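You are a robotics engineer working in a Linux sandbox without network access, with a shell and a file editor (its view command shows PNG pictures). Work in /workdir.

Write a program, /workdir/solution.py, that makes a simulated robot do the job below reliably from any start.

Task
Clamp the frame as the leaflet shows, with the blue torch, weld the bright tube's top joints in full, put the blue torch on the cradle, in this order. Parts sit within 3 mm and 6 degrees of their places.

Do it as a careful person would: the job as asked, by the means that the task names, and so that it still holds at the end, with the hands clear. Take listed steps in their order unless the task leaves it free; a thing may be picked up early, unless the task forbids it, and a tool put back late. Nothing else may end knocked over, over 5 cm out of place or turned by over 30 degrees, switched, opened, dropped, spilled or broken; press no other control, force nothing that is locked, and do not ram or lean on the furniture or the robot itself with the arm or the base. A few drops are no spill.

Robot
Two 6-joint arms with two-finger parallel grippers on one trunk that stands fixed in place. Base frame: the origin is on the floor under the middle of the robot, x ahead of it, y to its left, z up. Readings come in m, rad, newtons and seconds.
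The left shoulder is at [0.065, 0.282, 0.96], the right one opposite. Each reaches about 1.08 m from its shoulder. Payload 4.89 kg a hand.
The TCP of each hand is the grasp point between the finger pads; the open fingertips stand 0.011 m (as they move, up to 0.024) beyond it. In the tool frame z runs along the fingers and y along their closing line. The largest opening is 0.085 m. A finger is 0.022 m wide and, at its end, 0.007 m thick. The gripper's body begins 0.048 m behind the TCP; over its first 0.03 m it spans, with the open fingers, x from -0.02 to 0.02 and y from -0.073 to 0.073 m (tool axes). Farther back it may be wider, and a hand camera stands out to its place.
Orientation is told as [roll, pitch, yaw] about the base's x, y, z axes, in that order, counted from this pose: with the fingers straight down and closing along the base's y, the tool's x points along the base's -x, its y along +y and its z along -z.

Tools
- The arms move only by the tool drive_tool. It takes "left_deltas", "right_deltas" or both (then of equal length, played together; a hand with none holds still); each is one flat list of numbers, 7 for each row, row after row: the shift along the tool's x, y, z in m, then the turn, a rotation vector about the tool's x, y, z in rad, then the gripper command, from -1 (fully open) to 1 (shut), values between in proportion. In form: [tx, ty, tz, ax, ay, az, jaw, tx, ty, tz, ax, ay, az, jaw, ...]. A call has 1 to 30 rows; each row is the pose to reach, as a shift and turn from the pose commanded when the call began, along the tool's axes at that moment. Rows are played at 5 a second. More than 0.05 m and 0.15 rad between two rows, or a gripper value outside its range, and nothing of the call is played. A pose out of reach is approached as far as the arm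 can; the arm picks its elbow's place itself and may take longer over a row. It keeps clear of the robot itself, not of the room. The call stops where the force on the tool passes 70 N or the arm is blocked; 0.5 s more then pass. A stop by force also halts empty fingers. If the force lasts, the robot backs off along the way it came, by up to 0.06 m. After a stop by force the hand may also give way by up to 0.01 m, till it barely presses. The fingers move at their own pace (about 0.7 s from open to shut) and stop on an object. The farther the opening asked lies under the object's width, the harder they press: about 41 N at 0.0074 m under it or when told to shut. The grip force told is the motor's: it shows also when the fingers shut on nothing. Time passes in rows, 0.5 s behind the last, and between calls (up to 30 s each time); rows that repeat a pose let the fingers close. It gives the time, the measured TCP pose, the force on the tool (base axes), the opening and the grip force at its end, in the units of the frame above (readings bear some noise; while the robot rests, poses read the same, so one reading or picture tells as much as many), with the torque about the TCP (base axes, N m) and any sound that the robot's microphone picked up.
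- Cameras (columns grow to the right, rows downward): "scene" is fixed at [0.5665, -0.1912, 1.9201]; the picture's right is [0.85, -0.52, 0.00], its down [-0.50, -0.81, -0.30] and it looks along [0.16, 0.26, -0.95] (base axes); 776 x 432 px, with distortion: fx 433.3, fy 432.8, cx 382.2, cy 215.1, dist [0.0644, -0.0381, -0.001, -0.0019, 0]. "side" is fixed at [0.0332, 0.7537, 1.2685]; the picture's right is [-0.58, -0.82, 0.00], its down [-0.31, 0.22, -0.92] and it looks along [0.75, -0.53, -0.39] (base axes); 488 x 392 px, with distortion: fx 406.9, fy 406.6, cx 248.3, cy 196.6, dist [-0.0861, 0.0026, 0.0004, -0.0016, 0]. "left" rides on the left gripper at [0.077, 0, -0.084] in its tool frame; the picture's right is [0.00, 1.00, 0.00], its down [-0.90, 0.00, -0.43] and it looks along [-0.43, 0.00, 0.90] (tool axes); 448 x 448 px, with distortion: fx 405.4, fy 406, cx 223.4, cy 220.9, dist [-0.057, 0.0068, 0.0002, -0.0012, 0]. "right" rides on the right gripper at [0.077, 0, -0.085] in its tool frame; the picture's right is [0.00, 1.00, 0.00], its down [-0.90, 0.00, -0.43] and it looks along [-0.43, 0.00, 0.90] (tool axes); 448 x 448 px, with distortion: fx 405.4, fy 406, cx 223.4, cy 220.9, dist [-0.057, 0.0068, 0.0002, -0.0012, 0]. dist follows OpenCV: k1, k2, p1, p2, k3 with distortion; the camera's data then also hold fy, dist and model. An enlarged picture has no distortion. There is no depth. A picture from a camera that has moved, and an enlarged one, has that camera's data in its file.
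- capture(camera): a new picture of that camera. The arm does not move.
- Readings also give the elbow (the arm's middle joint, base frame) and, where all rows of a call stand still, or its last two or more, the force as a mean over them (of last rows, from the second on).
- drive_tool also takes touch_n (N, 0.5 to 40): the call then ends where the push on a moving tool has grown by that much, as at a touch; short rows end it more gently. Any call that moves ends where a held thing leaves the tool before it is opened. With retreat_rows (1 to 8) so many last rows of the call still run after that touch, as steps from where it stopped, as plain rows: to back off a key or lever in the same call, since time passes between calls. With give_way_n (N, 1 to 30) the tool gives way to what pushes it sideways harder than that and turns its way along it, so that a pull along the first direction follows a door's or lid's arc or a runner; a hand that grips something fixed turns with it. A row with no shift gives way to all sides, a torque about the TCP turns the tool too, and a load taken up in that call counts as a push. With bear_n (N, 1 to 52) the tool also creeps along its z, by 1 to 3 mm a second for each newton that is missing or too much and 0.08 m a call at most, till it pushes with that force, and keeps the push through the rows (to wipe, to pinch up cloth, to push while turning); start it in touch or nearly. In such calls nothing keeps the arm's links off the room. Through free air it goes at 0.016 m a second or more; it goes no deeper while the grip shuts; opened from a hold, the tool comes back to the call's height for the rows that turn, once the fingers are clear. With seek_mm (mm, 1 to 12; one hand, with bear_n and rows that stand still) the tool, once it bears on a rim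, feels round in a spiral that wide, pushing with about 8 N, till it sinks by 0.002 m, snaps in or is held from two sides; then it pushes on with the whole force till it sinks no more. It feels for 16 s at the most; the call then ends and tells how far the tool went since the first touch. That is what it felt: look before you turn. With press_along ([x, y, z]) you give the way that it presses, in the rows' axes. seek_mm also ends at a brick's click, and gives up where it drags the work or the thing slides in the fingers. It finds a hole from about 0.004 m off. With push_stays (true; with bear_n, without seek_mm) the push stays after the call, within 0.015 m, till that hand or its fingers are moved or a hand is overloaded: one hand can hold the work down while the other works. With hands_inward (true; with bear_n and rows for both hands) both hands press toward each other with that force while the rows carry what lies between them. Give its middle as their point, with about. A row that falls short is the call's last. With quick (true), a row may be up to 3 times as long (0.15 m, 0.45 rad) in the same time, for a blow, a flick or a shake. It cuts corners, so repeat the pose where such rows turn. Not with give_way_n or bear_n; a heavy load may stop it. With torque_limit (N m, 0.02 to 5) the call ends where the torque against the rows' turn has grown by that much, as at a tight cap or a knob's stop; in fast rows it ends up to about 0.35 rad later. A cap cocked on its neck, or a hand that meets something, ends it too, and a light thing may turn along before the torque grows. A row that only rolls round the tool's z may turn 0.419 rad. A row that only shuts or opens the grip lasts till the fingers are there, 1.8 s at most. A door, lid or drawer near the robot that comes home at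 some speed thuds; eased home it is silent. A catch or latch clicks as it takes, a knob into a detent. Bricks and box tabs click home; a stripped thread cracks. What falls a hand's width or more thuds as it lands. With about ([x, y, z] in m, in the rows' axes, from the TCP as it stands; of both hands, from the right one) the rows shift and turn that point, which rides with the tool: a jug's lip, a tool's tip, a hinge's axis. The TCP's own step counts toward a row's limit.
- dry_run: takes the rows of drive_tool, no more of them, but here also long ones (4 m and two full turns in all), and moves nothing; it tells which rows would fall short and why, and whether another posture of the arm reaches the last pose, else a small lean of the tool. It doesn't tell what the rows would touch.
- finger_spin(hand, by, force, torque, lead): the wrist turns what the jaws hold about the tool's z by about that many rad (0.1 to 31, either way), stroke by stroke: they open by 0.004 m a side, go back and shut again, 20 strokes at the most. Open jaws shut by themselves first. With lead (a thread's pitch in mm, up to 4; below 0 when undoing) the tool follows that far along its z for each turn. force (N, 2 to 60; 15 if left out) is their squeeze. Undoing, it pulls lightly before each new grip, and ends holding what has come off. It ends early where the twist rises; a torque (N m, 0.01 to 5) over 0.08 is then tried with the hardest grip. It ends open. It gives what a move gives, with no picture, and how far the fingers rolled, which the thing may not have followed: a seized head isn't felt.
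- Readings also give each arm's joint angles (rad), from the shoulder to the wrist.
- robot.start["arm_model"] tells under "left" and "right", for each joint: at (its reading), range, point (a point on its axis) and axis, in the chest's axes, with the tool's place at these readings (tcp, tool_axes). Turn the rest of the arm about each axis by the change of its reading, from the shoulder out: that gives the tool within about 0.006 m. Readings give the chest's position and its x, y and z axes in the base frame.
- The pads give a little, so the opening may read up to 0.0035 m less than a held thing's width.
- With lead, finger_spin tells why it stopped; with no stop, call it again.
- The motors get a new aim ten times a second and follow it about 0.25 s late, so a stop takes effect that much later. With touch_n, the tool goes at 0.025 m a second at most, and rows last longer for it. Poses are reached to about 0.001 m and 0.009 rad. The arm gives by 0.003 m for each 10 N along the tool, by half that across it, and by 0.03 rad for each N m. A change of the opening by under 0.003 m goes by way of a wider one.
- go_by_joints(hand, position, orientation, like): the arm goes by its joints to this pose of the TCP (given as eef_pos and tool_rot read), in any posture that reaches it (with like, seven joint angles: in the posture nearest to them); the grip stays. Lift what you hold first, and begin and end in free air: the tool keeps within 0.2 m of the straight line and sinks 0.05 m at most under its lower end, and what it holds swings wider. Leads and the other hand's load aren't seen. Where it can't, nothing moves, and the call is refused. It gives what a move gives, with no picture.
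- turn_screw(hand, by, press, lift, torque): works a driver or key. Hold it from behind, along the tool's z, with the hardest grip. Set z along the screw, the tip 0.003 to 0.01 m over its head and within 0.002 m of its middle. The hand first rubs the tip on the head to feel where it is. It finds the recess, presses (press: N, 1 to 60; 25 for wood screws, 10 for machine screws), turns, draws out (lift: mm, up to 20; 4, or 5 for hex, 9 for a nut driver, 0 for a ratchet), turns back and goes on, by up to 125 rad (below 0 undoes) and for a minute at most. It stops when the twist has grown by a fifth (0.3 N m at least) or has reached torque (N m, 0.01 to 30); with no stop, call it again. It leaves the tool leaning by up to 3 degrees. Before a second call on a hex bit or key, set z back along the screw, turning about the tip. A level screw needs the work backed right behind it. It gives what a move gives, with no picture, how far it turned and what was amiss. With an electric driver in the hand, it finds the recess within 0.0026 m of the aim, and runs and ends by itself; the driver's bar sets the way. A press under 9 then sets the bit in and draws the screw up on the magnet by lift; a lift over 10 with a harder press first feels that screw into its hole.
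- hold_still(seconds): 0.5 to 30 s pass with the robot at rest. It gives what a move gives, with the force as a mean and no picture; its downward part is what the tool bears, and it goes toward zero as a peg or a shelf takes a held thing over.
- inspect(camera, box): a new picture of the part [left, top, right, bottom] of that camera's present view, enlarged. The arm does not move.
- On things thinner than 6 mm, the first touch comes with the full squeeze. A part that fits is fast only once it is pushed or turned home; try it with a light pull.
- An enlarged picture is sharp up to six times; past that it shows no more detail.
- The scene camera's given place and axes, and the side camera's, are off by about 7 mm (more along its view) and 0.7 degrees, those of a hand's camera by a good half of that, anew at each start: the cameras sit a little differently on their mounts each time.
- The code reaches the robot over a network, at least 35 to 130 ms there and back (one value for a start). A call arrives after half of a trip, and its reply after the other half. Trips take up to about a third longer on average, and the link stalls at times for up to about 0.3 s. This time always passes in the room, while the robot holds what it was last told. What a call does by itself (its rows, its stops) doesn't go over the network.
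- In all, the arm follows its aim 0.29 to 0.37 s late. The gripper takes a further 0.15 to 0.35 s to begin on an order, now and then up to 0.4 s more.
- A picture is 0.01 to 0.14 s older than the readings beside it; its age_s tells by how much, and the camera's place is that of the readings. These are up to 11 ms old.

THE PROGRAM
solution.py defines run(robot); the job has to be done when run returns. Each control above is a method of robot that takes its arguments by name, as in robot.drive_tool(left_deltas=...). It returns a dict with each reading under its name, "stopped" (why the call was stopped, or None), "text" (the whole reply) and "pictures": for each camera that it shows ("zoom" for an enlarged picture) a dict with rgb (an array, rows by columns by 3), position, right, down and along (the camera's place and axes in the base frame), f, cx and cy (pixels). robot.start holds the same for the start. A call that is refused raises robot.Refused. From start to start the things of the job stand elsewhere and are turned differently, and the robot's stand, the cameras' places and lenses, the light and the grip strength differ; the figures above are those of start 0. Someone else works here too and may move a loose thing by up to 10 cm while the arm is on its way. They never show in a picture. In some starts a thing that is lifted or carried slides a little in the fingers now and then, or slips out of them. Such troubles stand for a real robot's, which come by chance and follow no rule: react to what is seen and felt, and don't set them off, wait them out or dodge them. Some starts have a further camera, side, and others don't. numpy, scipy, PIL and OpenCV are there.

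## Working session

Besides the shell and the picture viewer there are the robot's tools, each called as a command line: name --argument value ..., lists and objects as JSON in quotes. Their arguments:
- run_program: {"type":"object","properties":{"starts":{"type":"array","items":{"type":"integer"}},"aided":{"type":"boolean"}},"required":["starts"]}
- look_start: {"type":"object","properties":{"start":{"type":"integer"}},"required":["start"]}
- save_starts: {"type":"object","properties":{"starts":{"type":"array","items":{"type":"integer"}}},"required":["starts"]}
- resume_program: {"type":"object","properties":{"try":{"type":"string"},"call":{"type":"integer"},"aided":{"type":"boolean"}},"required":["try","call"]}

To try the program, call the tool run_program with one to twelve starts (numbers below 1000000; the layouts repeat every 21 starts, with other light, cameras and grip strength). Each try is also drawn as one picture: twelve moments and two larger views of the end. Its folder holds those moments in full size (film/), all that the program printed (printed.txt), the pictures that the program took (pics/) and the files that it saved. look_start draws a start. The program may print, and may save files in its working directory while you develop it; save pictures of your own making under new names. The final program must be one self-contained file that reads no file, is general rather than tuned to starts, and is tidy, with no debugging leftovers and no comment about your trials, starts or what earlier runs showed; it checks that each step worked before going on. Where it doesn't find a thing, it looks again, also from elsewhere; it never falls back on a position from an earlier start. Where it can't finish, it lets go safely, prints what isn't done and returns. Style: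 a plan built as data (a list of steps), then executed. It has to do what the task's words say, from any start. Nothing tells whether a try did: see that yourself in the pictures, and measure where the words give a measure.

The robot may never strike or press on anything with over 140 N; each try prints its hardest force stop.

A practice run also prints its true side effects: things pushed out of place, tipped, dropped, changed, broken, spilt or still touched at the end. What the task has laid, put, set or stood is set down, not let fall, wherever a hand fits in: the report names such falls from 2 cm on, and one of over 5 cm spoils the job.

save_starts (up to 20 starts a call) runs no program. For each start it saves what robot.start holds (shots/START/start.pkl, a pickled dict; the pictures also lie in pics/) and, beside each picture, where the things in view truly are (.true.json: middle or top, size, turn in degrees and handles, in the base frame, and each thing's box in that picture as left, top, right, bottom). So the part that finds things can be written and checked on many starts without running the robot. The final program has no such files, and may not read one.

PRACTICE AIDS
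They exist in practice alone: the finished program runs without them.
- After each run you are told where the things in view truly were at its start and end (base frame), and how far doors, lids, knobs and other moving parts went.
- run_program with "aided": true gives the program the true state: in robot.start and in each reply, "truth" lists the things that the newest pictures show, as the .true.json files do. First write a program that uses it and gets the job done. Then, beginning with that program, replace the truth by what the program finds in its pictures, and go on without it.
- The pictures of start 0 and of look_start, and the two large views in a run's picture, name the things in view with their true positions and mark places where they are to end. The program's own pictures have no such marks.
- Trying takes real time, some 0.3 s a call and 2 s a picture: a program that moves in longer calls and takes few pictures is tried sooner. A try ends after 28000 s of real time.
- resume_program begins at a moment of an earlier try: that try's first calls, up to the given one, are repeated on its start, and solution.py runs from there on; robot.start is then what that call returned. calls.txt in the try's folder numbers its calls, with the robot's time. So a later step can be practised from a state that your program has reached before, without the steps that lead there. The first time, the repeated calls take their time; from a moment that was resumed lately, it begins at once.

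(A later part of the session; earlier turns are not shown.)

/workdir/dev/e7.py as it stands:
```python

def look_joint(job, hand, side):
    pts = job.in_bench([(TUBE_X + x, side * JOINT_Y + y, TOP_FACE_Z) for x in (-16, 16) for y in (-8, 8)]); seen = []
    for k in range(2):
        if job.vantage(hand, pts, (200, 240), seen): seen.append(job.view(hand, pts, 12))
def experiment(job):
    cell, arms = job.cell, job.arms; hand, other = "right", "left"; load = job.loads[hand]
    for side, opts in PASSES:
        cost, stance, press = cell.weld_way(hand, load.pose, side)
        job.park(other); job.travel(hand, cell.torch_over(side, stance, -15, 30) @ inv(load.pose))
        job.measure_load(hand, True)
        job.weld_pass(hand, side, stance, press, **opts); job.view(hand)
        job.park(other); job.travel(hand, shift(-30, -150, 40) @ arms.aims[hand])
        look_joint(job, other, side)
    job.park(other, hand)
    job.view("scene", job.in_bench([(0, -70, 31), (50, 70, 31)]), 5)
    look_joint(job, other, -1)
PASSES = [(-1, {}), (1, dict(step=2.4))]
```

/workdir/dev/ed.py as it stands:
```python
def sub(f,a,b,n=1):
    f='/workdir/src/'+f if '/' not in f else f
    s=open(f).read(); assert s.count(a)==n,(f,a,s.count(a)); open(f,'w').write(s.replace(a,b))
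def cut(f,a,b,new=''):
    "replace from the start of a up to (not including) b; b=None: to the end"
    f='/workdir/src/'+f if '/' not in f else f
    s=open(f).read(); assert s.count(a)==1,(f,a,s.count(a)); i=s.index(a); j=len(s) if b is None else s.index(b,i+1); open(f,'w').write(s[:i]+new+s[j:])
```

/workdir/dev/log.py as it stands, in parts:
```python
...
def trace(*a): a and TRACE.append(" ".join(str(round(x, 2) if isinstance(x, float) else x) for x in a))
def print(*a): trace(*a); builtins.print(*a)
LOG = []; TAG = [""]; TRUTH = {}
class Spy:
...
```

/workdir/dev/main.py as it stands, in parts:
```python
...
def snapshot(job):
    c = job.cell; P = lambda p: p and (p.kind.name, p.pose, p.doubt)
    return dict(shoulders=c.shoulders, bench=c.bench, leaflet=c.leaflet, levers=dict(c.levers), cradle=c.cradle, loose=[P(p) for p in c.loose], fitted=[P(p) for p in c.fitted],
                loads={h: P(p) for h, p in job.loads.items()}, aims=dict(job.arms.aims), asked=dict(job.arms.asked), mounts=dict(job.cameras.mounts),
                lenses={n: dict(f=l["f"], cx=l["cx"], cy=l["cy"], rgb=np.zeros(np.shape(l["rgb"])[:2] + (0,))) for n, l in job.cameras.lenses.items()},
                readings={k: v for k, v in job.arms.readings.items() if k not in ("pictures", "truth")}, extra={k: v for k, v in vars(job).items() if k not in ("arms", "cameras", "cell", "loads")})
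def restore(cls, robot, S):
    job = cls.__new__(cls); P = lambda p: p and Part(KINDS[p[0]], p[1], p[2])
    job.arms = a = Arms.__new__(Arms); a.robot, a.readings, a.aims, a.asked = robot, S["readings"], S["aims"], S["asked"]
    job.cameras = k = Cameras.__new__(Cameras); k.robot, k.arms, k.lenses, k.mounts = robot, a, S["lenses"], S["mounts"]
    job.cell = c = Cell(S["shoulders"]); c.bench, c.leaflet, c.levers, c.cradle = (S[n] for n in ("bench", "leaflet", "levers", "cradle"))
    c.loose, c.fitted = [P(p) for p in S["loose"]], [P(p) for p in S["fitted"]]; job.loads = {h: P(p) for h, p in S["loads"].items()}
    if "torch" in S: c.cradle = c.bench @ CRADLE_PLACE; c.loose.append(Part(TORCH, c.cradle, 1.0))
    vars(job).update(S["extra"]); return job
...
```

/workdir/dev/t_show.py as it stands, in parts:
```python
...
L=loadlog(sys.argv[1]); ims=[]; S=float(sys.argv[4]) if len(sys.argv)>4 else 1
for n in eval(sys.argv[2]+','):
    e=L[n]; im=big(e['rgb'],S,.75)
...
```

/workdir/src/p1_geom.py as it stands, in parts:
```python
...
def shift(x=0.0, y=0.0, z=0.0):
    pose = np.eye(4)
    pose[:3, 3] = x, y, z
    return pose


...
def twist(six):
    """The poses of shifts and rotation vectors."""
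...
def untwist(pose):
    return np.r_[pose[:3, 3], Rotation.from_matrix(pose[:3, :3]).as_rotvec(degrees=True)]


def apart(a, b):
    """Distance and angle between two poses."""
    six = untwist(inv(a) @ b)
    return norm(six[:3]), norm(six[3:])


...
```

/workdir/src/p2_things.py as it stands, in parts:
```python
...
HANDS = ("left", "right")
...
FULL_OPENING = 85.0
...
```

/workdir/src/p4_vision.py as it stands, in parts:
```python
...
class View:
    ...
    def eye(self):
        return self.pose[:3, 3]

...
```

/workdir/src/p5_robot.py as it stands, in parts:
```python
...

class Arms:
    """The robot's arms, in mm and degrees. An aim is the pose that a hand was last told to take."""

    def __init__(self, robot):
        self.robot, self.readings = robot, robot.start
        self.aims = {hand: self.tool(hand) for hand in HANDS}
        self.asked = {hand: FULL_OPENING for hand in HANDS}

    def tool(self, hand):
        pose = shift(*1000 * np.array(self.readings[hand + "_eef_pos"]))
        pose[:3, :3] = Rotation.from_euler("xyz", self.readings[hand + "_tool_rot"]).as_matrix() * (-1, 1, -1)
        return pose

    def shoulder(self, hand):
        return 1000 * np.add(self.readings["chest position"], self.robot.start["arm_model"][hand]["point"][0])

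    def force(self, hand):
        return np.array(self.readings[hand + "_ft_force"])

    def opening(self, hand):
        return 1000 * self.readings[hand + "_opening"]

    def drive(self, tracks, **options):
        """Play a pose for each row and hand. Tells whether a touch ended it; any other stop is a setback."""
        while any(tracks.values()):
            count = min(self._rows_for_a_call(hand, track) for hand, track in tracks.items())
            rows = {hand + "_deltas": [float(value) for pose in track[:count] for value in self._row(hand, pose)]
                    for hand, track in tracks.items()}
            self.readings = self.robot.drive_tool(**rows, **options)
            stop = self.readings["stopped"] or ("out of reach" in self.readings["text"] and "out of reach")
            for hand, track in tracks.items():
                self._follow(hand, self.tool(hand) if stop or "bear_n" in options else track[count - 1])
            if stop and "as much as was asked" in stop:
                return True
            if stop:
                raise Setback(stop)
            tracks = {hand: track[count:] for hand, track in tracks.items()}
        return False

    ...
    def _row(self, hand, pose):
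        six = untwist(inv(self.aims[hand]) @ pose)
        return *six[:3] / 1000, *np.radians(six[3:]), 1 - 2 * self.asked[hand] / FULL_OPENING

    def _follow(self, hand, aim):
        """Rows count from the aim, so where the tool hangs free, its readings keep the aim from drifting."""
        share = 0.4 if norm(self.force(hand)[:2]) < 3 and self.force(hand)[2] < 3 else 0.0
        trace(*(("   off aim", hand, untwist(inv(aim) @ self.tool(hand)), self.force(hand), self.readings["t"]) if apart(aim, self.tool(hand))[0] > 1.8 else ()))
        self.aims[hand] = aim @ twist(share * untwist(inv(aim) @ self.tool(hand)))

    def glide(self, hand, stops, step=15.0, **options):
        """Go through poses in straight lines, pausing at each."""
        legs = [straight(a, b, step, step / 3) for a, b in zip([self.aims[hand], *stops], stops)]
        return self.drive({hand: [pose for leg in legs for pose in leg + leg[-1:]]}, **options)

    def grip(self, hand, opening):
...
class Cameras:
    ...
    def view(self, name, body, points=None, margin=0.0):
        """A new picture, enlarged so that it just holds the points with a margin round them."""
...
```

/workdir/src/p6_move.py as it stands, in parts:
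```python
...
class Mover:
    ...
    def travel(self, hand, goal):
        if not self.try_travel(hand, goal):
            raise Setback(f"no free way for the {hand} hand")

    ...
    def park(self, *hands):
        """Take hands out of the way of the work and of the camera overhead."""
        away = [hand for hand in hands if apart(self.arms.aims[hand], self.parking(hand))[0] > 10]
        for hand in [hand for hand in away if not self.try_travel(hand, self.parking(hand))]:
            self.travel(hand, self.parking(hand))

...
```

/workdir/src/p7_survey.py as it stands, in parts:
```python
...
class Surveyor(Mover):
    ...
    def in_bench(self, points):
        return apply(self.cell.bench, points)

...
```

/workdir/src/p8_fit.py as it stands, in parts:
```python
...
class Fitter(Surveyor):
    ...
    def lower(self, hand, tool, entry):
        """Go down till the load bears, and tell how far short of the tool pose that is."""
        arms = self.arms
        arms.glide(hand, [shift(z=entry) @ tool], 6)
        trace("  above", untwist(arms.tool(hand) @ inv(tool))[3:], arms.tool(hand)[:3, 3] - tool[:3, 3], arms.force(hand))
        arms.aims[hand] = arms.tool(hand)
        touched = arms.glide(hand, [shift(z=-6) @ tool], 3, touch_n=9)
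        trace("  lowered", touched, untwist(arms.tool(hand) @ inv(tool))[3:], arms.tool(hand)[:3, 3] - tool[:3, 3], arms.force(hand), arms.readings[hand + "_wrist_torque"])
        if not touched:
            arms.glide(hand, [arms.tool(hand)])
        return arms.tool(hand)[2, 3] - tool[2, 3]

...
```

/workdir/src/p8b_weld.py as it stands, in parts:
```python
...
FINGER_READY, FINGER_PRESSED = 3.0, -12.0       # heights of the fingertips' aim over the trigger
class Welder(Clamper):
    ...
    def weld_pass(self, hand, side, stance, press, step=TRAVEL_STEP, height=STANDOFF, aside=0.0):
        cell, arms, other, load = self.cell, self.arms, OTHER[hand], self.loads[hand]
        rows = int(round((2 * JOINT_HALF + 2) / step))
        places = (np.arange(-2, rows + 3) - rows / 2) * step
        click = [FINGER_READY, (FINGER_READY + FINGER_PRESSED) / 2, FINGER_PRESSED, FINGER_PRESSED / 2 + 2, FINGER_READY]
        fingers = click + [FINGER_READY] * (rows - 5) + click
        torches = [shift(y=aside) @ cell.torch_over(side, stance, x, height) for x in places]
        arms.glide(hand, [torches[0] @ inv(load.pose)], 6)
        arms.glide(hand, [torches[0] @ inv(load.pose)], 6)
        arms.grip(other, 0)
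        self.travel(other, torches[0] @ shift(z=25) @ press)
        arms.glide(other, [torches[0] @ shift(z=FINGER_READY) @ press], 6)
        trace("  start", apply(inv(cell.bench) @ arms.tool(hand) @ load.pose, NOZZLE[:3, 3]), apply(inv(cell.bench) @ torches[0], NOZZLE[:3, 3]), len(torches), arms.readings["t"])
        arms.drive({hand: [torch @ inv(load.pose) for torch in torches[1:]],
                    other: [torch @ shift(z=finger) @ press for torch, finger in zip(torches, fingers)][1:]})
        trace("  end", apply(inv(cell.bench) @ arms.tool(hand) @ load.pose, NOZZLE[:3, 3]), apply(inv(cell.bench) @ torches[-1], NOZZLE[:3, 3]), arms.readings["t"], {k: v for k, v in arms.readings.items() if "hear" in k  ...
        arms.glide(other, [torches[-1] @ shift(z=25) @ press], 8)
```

View /workdir/m1.png

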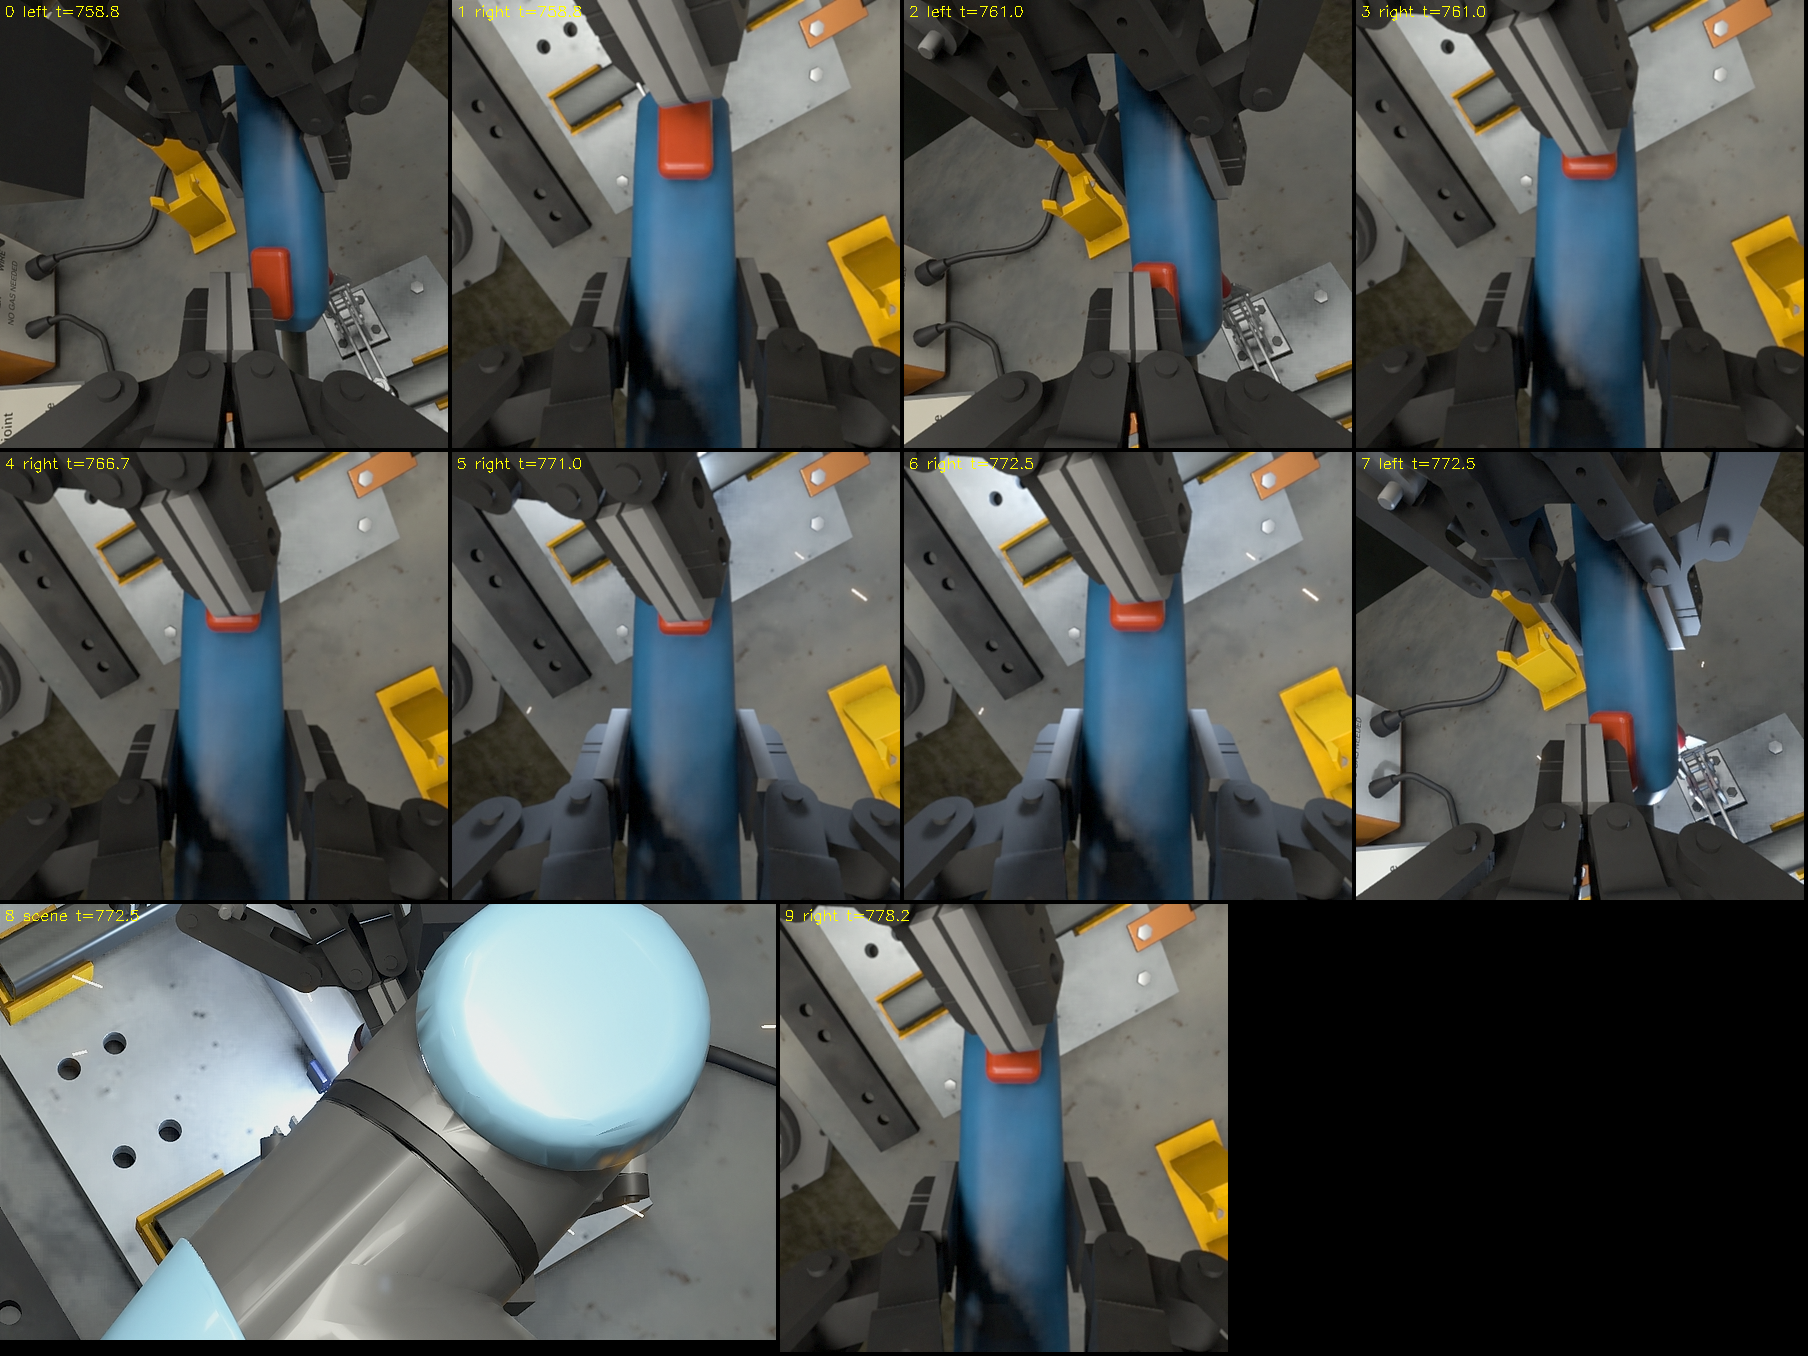

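```bash
cd /workdir; python3 - <<'EOF'
exec(open('dev/ed.py').read())
sub('dev/t_show.py',"eval(sys.argv[2]+',')","eval('['+sys.argv[2]+']')")
cut('p5_robot.py','class Arms:','    def tool(','''class Arms:
    """The robot's arms, in mm and degrees.

    Rows count from the pose last commanded. A free tool hangs a little off that pose, and this sag is made up for;
    so a hand's aim, where the tool is meant to be, is the commanded pose with the sag.
    """

    def __init__(self, robot):
        self.robot, self.readings = robot, robot.start
        self.aims = {hand: self.tool(hand) for hand in HANDS}
        self.sags = {hand: np.eye(4) for hand in HANDS}
        self.asked = {hand: FULL_OPENING for hand in HANDS}

''')
sub('p5_robot.py','''                self._follow(hand, self.tool(hand) if stop or "bear_n" in options else track[count - 1])
''','''                self._follow(hand, None if stop else track[count - 1])
''')
sub('p5_robot.py','six = untwist(inv(self.aims[hand]) @ pose)','six = untwist(self.sags[hand] @ inv(self.aims[hand]) @ pose @ inv(self.sags[hand]))')
cut('p5_robot.py','    def _follow','    def glide','''    def _follow(self, hand, aim):
        """Note a hand's new aim; after a stop there is none, and the commanded pose is the measured one."""
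        if aim is None:
            self.aims[hand], self.sags[hand] = self.tool(hand), np.eye(4)
            return
        free = norm(self.force(hand)[:2]) < 2.5 and self.force(hand)[2] < 2
        trace(*(("   off aim", hand, untwist(inv(aim) @ self.tool(hand)), untwist(self.sags[hand]), self.force(hand), self.readings["t"]) if apart(aim, self.tool(hand))[0] > OFF_AIM else ()))
        more = twist(0.7 * free * untwist(inv(aim) @ self.tool(hand)))
        self.aims[hand], self.sags[hand] = aim @ more, self.sags[hand] @ more

''')
sub('p8_fit.py','''        arms.aims[hand] = arms.tool(hand)
''','')
sub('dev/log.py','LOG = [];','OFF_AIM = 1.8\nLOG = [];')
sub('dev/main.py','aims=dict(job.arms.aims),','aims=dict(job.arms.aims), sags=dict(job.arms.sags),')
sub('dev/main.py','''    job.cameras = k =''','''    a.sags = S.get("sags") or {h: np.eye(4) for h in HANDS}
    job.cameras = k =''')
cut('p8b_weld.py','        places = (','        torches =','''        places = (np.arange(-2, rows + 4) - rows / 2) * step
        click = [FINGER_READY, -5, FINGER_PRESSED, FINGER_PRESSED, -3, FINGER_READY]
        fingers = click + [FINGER_READY] * (rows - 6) + click
''')
sub('dev/e7.py','''    job.park(other, hand)
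    job.view("scene", job.in_bench([(0, -70, 31), (50, 70, 31)]), 5)
    look_joint(job, other, -1)
''','''    job.park(other); job.travel(hand, shift(0, -150, 0) @ arms.aims[hand])
    job.view("scene", job.in_bench([(0, -70, 31), (50, 70, 31)]), 5)
    look_joint(job, other, -1)
OFF_AIM = 1.0
''')
EOF
./build.sh dev/log.py dev/main.py dev/resume.py dev/e7.py
```

```text
(no output)
```

resume_program --try "014_start0" --call 339 --aided true

```text
start 0: the program ran to its end; ended at 895 s after 51 calls; force stops 0; side effects: small torch is still touched; picture: runs/018_start0/film.png
truly, at the start (base frame, m): yellow nest middle [0.671, 0.374, 0.756], turned -94.0 degrees; yellow nest middle [0.637, 0.136, 0.754], turned 10.0 degrees; yellow nest middle [0.684, 0.306, 0.756], turned -89.0 degrees; yellow nest middle [0.771, -0.178, 0.756], turned -105.0 degrees; dark beam middle [0.833, 0.452, 0.752], turned 153.0 degrees; dark beam middle [0.915, 0.582, 0.752], turned -172.0 degrees; bright tube middle [0.677, 0.494, 0.752], turned 114.0 degrees; blue torch middle [0.925, -0.259, 0.806], turned -90.0 degrees; cradle top [0.925, -0.27, 0.813], turned -90.0 degrees; right fixture clamp lever middle [0.817, -0.113, 0.833], turned to 60.0 degrees (shut 0.0, open 60.0); right fixture clamp arm middle [0.817, -0.018, 0.861], turned to 80.0 degrees (shut -2.0, open 82.0); left fixture clamp arm middle [0.817, 0.218, 0.861], turned to 80.0 degrees (shut -2.0, open 82.0); left fixture clamp lever middle [0.817, 0.313, 0.833], turned to 60.0 degrees (shut 0.0, open 60.0); blue torch trigger middle [0.925, -0.24, 0.853], slid to -0.0 (shut 0.0, open 0.005)
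truly, at the end (base frame, m): yellow nest middle [0.923, 0.175, 0.776], turned 90.0 degrees; yellow nest middle [0.767, 0.175, 0.776], turned -90.0 degrees; yellow nest middle [0.923, 0.025, 0.776], turned 90.0 degrees; yellow nest middle [0.767, 0.025, 0.776], turned -90.0 degrees; dark beam middle [0.845, 0.025, 0.79], turned 180.0 degrees; dark beam middle [0.846, 0.175, 0.79], turned 180.0 degrees; bright tube middle [0.87, 0.099, 0.79], turned 90.0 degrees; blue torch middle [0.81, -0.229, 0.952], turned -119.0 degrees; cradle top [0.925, -0.27, 0.813], turned -90.0 degrees; blue torch trigger middle [0.827, -0.198, 0.987], slid to -0.0 (shut 0.0, open 0.005); right fixture clamp lever middle [0.817, -0.052, 0.871], turned to 0.0 degrees (shut 0.0, open 60.0); right fixture clamp arm middle [0.817, 0.01, 0.823], turned to 0.0 degrees (shut -2.0, open 82.0); left fixture clamp arm middle [0.817, 0.19, 0.823], turned to 0.0 degrees (shut -2.0, open 82.0); blue torch lead middle [0.864, -0.391, 0.825]; left fixture clamp lever middle [0.817, 0.252, 0.871], turned to 0.0 degrees (shut 0.0, open 60.0); orange welder switch middle [1.158, -0.194, 0.88], turned to 90.0 degrees (shut 0.0, open 90.0)
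truly, parts that move: right fixture clamp lever turns from 0 (shut) to 60 (open) degrees: 60 at the start, 0 to 60 on the way, 0 at the end; right fixture clamp arm turns from -2 (shut) to 82 (open) degrees: 80 at the start, 0 to 80 on the way, 0 at the end; left fixture clamp arm turns from -2 (shut) to 82 (open) degrees: 80 at the start, 0 to 80 on the way, 0 at the end; left fixture clamp lever turns from 0 (shut) to 60 (open) degrees: 60 at the start, 0 to 60 on the way, 0 at the end; blue torch trigger slides from 0 (shut) to 5 (open) mm: -0 at the start, -0 to -0 on the way, -0 at the end; orange welder switch turns from 0 (shut) to 90 (open) degrees: 90 at the start, 90 to 90 on the way, 90 at the end; orange welder dial turns from -120 (shut) to 120 (open) degrees: -0 at the start, -0 to -0 on the way, -0 at the end
```

```bash
cd /workdir; ls runs | tail -5; cat runs/018_start0/trace.txt | cut -c1-260 | tail -120
```

```text
014_start0
015_start0
016_start0
017_start0
018_start0
   off aim left [ 0.5  -1.1   1.1   0.11  0.11 -0.  ] [0. 0. 0. 0. 0. 0.] [ 0.6 -0.5  0.3] 758.8
   off aim right [ 0.11  1.05 -0.3  -0.15  0.19 -0.09] [0. 0. 0. 0. 0. 0.] [ 0.   0.1 -2.9] 760.1
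   off aim left [ 0.58  2.08  0.16  0.24 -0.    0.02] [ 0.35 -0.77  0.77  0.08  0.08 -0.  ] [-0.1  0.2  0.4] 764.4
  load 2 0.7 647 [-0.9  -0.5   0.35 -0.4   0.04 -0.13] [0.09 0.23 0.14 0.18 0.07 0.32]
   off aim left [-0.16  1.   -0.01  0.05 -0.13 -0.01] [0.75 0.69 0.88 0.25 0.08 0.02] [ 0.9 -0.9  0.1] 782.6
   off aim left [-0.1  -1.4   0.29 -0.23  0.17 -0.06] [ 0.64  1.39  0.88  0.28 -0.01  0.01] [ 0.2  0.  -0.3] 786.8
   off aim left [-0.34  0.12 -0.98 -0.22  0.15  0.01] [ 0.57  0.41  1.08  0.12  0.11 -0.03] [-0.2  0.  -0.8] 789.4
  start [ 10.07 -62.17  44.19] [  9.4 -62.   43.5] 28 791.2
   [drive_tool t=797.4] heard: click, click
   off aim right [-0.56 -0.76  0.77  0.23 -0.17  0.13] [ 0.01  1.05 -1.11 -0.01  0.05 -0.  ] [-0.2 -0.1 -3.1] 797.4
  end [ 40.25 -62.26  42.38] [ 41.8 -62.   43.5] 797.4 {'heard': 'click, click'}
   off aim left [ 1.03  0.37  0.06 -0.33  0.15  0.01] [ 0.41  0.01  0.23  0.2  -0.07  0.02] [0.7 0.1 0.8] 799.0
   off aim left [-0.67 -1.69 -0.64 -0.1   0.05  0.  ] [ 1.13  0.27  0.27 -0.04  0.04  0.02] [-0.6 -0.3  0.3] 801.5
   off aim left [ 0.6   0.4   3.6  -0.   -0.17 -0.11] [ 0.66 -0.91 -0.18 -0.11  0.07  0.02] [-0.9  0.4 -0.8] 805.5
   off aim right [-0.21  0.44  1.13  0.07  0.06  0.04] [-0.38  0.52 -0.57  0.15 -0.07  0.08] [ 0.1 -0.9 -4.5] 807.5
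   off aim right [-1.22 -0.27 -1.26  0.07 -0.05  0.04] [-0.53  0.82  0.22  0.19 -0.02  0.11] [ 0.5 -0.2 -3.8] 809.5
   off aim left [-1.31 -0.27 -2.3   0.11 -0.23 -0.01] [ 1.09 -0.63  2.34 -0.11 -0.05 -0.06] [-0.1  0.3 -0.3] 814.2
   off aim left [-0.16  1.18 -0.68  0.11  0.19 -0.01] [ 0.17 -0.82  0.73 -0.03 -0.21 -0.06] [-0.3  0.2  0.1] 817.0
   off aim left [ 2.2  -0.5   2.8   0.11  0.17  0.29] [ 0.06  0.01  0.25  0.05 -0.07 -0.07] [-0.2 -0.3 -0.6] 823.6
   off aim right [ 2.35 -0.95 -0.8   0.01 -0.09  0.04] [-1.38  0.64 -0.66  0.24 -0.06  0.14] [ 0.1  0.  -3.4] 826.6
   off aim left [-1.77 -1.85 -0.46 -0.33  0.08 -0.32] [ 1.6  -0.35  2.21  0.13  0.05  0.13] [ 0.3 -0.1 -0.8] 830.6
  load 2 0.55 559 [ 0.15  0.3  -0.36  0.41  0.44 -0.02] [0.1  0.21 0.19 0.16 0.07 0.28]
   off aim left [-1.05  2.53 -2.14  0.1   0.16  0.1 ] [-0.18 -1.84  1.66 -0.09  0.05 -0.12] [ 0.1 -0.2  0.1] 849.3
   off aim left [0.78 0.32 0.71 0.1  0.16 0.1 ] [-0.91 -0.07  0.16 -0.02  0.16 -0.05] [0.1 0.2 0.2] 852.1
  start [ 7.3  61.42 43.02] [ 7.  62.  43.5] 17 853.9
   [drive_tool t=858.0] heard: click, click
   off aim left [-0.69  0.49  0.55 -0.36 -0.49  0.05] [-0.2   0.12  0.51  0.12  0.38  0.09] [ 0.2 -0.1 -0.4] 858.0
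  end [44.6  61.89 43.52] [45.4 62.  43.5] 858.0 {'heard': 'click, click'}
   off aim left [ 0.16  0.22 -1.82 -0.04  0.01  0.01] [-0.57  0.94  0.66 -0.06  0.12  0.22] [ 0.4 -0.9  0.2] 862.0
   off aim left [ 0.4  -1.4   1.4   0.4  -0.17 -0.11] [-0.47  1.09 -0.61 -0.09  0.12  0.23] [-0.1 -0.8  0.5] 865.8
   off aim right [-2.03  0.56 -1.12 -0.13  0.08  0.08] [-0.27  1.01 -0.26  0.35  0.03 -0.06] [ 0.  -1.1 -2.9] 869.5
   off aim left [ 0.91 -0.73  2.1  -0.23 -0.17 -0.18] [-0.18  0.11  0.37  0.19  0.    0.15] [-0.1 -0.2 -0.2] 875.4
   off aim left [-0.56  0.54 -1.67 -0.01  0.33 -0.02] [ 0.46 -0.4   1.83  0.03 -0.12  0.02] [-0.1  0.1  0.6] 879.4
   off aim left [ 1.4   0.5   1.5  -0.06 -0.29  0.11] [ 0.07 -0.02  0.66  0.02  0.12  0.01] [ 0.9 -0.9  0.1] 883.6
   off aim right [ 0.78  0.57 -0.33 -0.04 -0.09  0.02] [-1.7   1.41 -1.04  0.26  0.08 -0.  ] [-0.7  0.5 -3.6] 885.7
   off aim left [-2.15 -2.03  0.7  -0.   -0.11 -0.3 ] [ 1.05  0.33  1.71 -0.02 -0.08  0.09] [ 0.1 -0.6  0. ] 890.5
   off aim left [ 0.62  1.06 -2.3   0.1   0.16  0.16] [-0.45 -1.09  2.2  -0.02 -0.16 -0.12] [-0.7 -0.3 -0.4] 894.5
```

```bash
cd /workdir; wc -l src/* dev/e7.py dev/main.py dev/log.py; cat src/p8b_weld.py dev/e7.py
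```

```text
   236 src/p1_geom.py
   153 src/p2_things.py
   448 src/p3_plan.py
   391 src/p4_vision.py
   105 src/p5_robot.py
    75 src/p6_move.py
   157 src/p7_survey.py
   185 src/p8_fit.py
    52 src/p8a_clamp.py
    28 src/p8b_weld.py
    37 src/p99_plan.py
    19 dev/e7.py
    39 dev/main.py
    37 dev/log.py
  1962 total


# ------------------------------------------------------------------------------------------ welding

TRAVEL_STEP = 1.2       # of the nozzle in each row of a fifth of a second
FINGER_READY, FINGER_PRESSED = 3.0, -12.0       # heights of the fingertips' aim over the trigger


class Welder(Clamper):
    """Works the torch: one hand holds it and the other clicks its trigger."""

    def weld_pass(self, hand, side, stance, press, step=TRAVEL_STEP, height=STANDOFF, aside=0.0):
        cell, arms, other, load = self.cell, self.arms, OTHER[hand], self.loads[hand]
        rows = int(round((2 * JOINT_HALF + 2) / step))
        places = (np.arange(-2, rows + 4) - rows / 2) * step
        click = [FINGER_READY, -5, FINGER_PRESSED, FINGER_PRESSED, -3, FINGER_READY]
        fingers = click + [FINGER_READY] * (rows - 6) + click
        torches = [shift(y=aside) @ cell.torch_over(side, stance, x, height) for x in places]
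        arms.glide(hand, [torches[0] @ inv(load.pose)], 6)
        arms.glide(hand, [torches[0] @ inv(load.pose)], 6)
        arms.grip(other, 0)
        self.travel(other, torches[0] @ shift(z=25) @ press)
        arms.glide(other, [torches[0] @ shift(z=FINGER_READY) @ press], 6)
        trace("  start", apply(inv(cell.bench) @ arms.tool(hand) @ load.pose, NOZZLE[:3, 3]), apply(inv(cell.bench) @ torches[0], NOZZLE[:3, 3]), len(torches), arms.readings["t"])
        arms.drive({hand: [torch @ inv(load.pose) for torch in torches[1:]],
                    other: [torch @ shift(z=finger) @ press for torch, finger in zip(torches, fingers)][1:]})
        trace("  end", apply(inv(cell.bench) @ arms.tool(hand) @ load.pose, NOZZLE[:3, 3]), apply(inv(cell.bench) @ torches[-1], NOZZLE[:3, 3]), arms.readings["t"], {k: v for k, v in arms.readings.items() if "hear" in k or "sound" in k})
        arms.glide(other, [torches[-1] @ shift(z=25) @ press], 8)

def look_joint(job, hand, side):
    pts = job.in_bench([(TUBE_X + x, side * JOINT_Y + y, TOP_FACE_Z) for x in (-16, 16) for y in (-8, 8)]); seen = []
    for k in range(2):
        if job.vantage(hand, pts, (200, 240), seen): seen.append(job.view(hand, pts, 12))
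def experiment(job):
    cell, arms = job.cell, job.arms; hand, other = "right", "left"; load = job.loads[hand]
    for side, opts in PASSES:
        cost, stance, press = cell.weld_way(hand, load.pose, side)
        job.park(other); job.travel(hand, cell.torch_over(side, stance, -15, 30) @ inv(load.pose))
        job.measure_load(hand, True)
        job.weld_pass(hand, side, stance, press, **opts); job.view(hand)
        job.park(other); job.travel(hand, shift(-30, -150, 40) @ arms.aims[hand])
        look_joint(job, other, side)
    job.park(other); job.travel(hand, shift(0, -150, 0) @ arms.aims[hand])
    job.view("scene", job.in_bench([(0, -70, 31), (50, 70, 31)]), 5)
    look_joint(job, other, -1)
OFF_AIM = 1.0
PASSES = [(-1, {}), (1, dict(step=2.4))]
```

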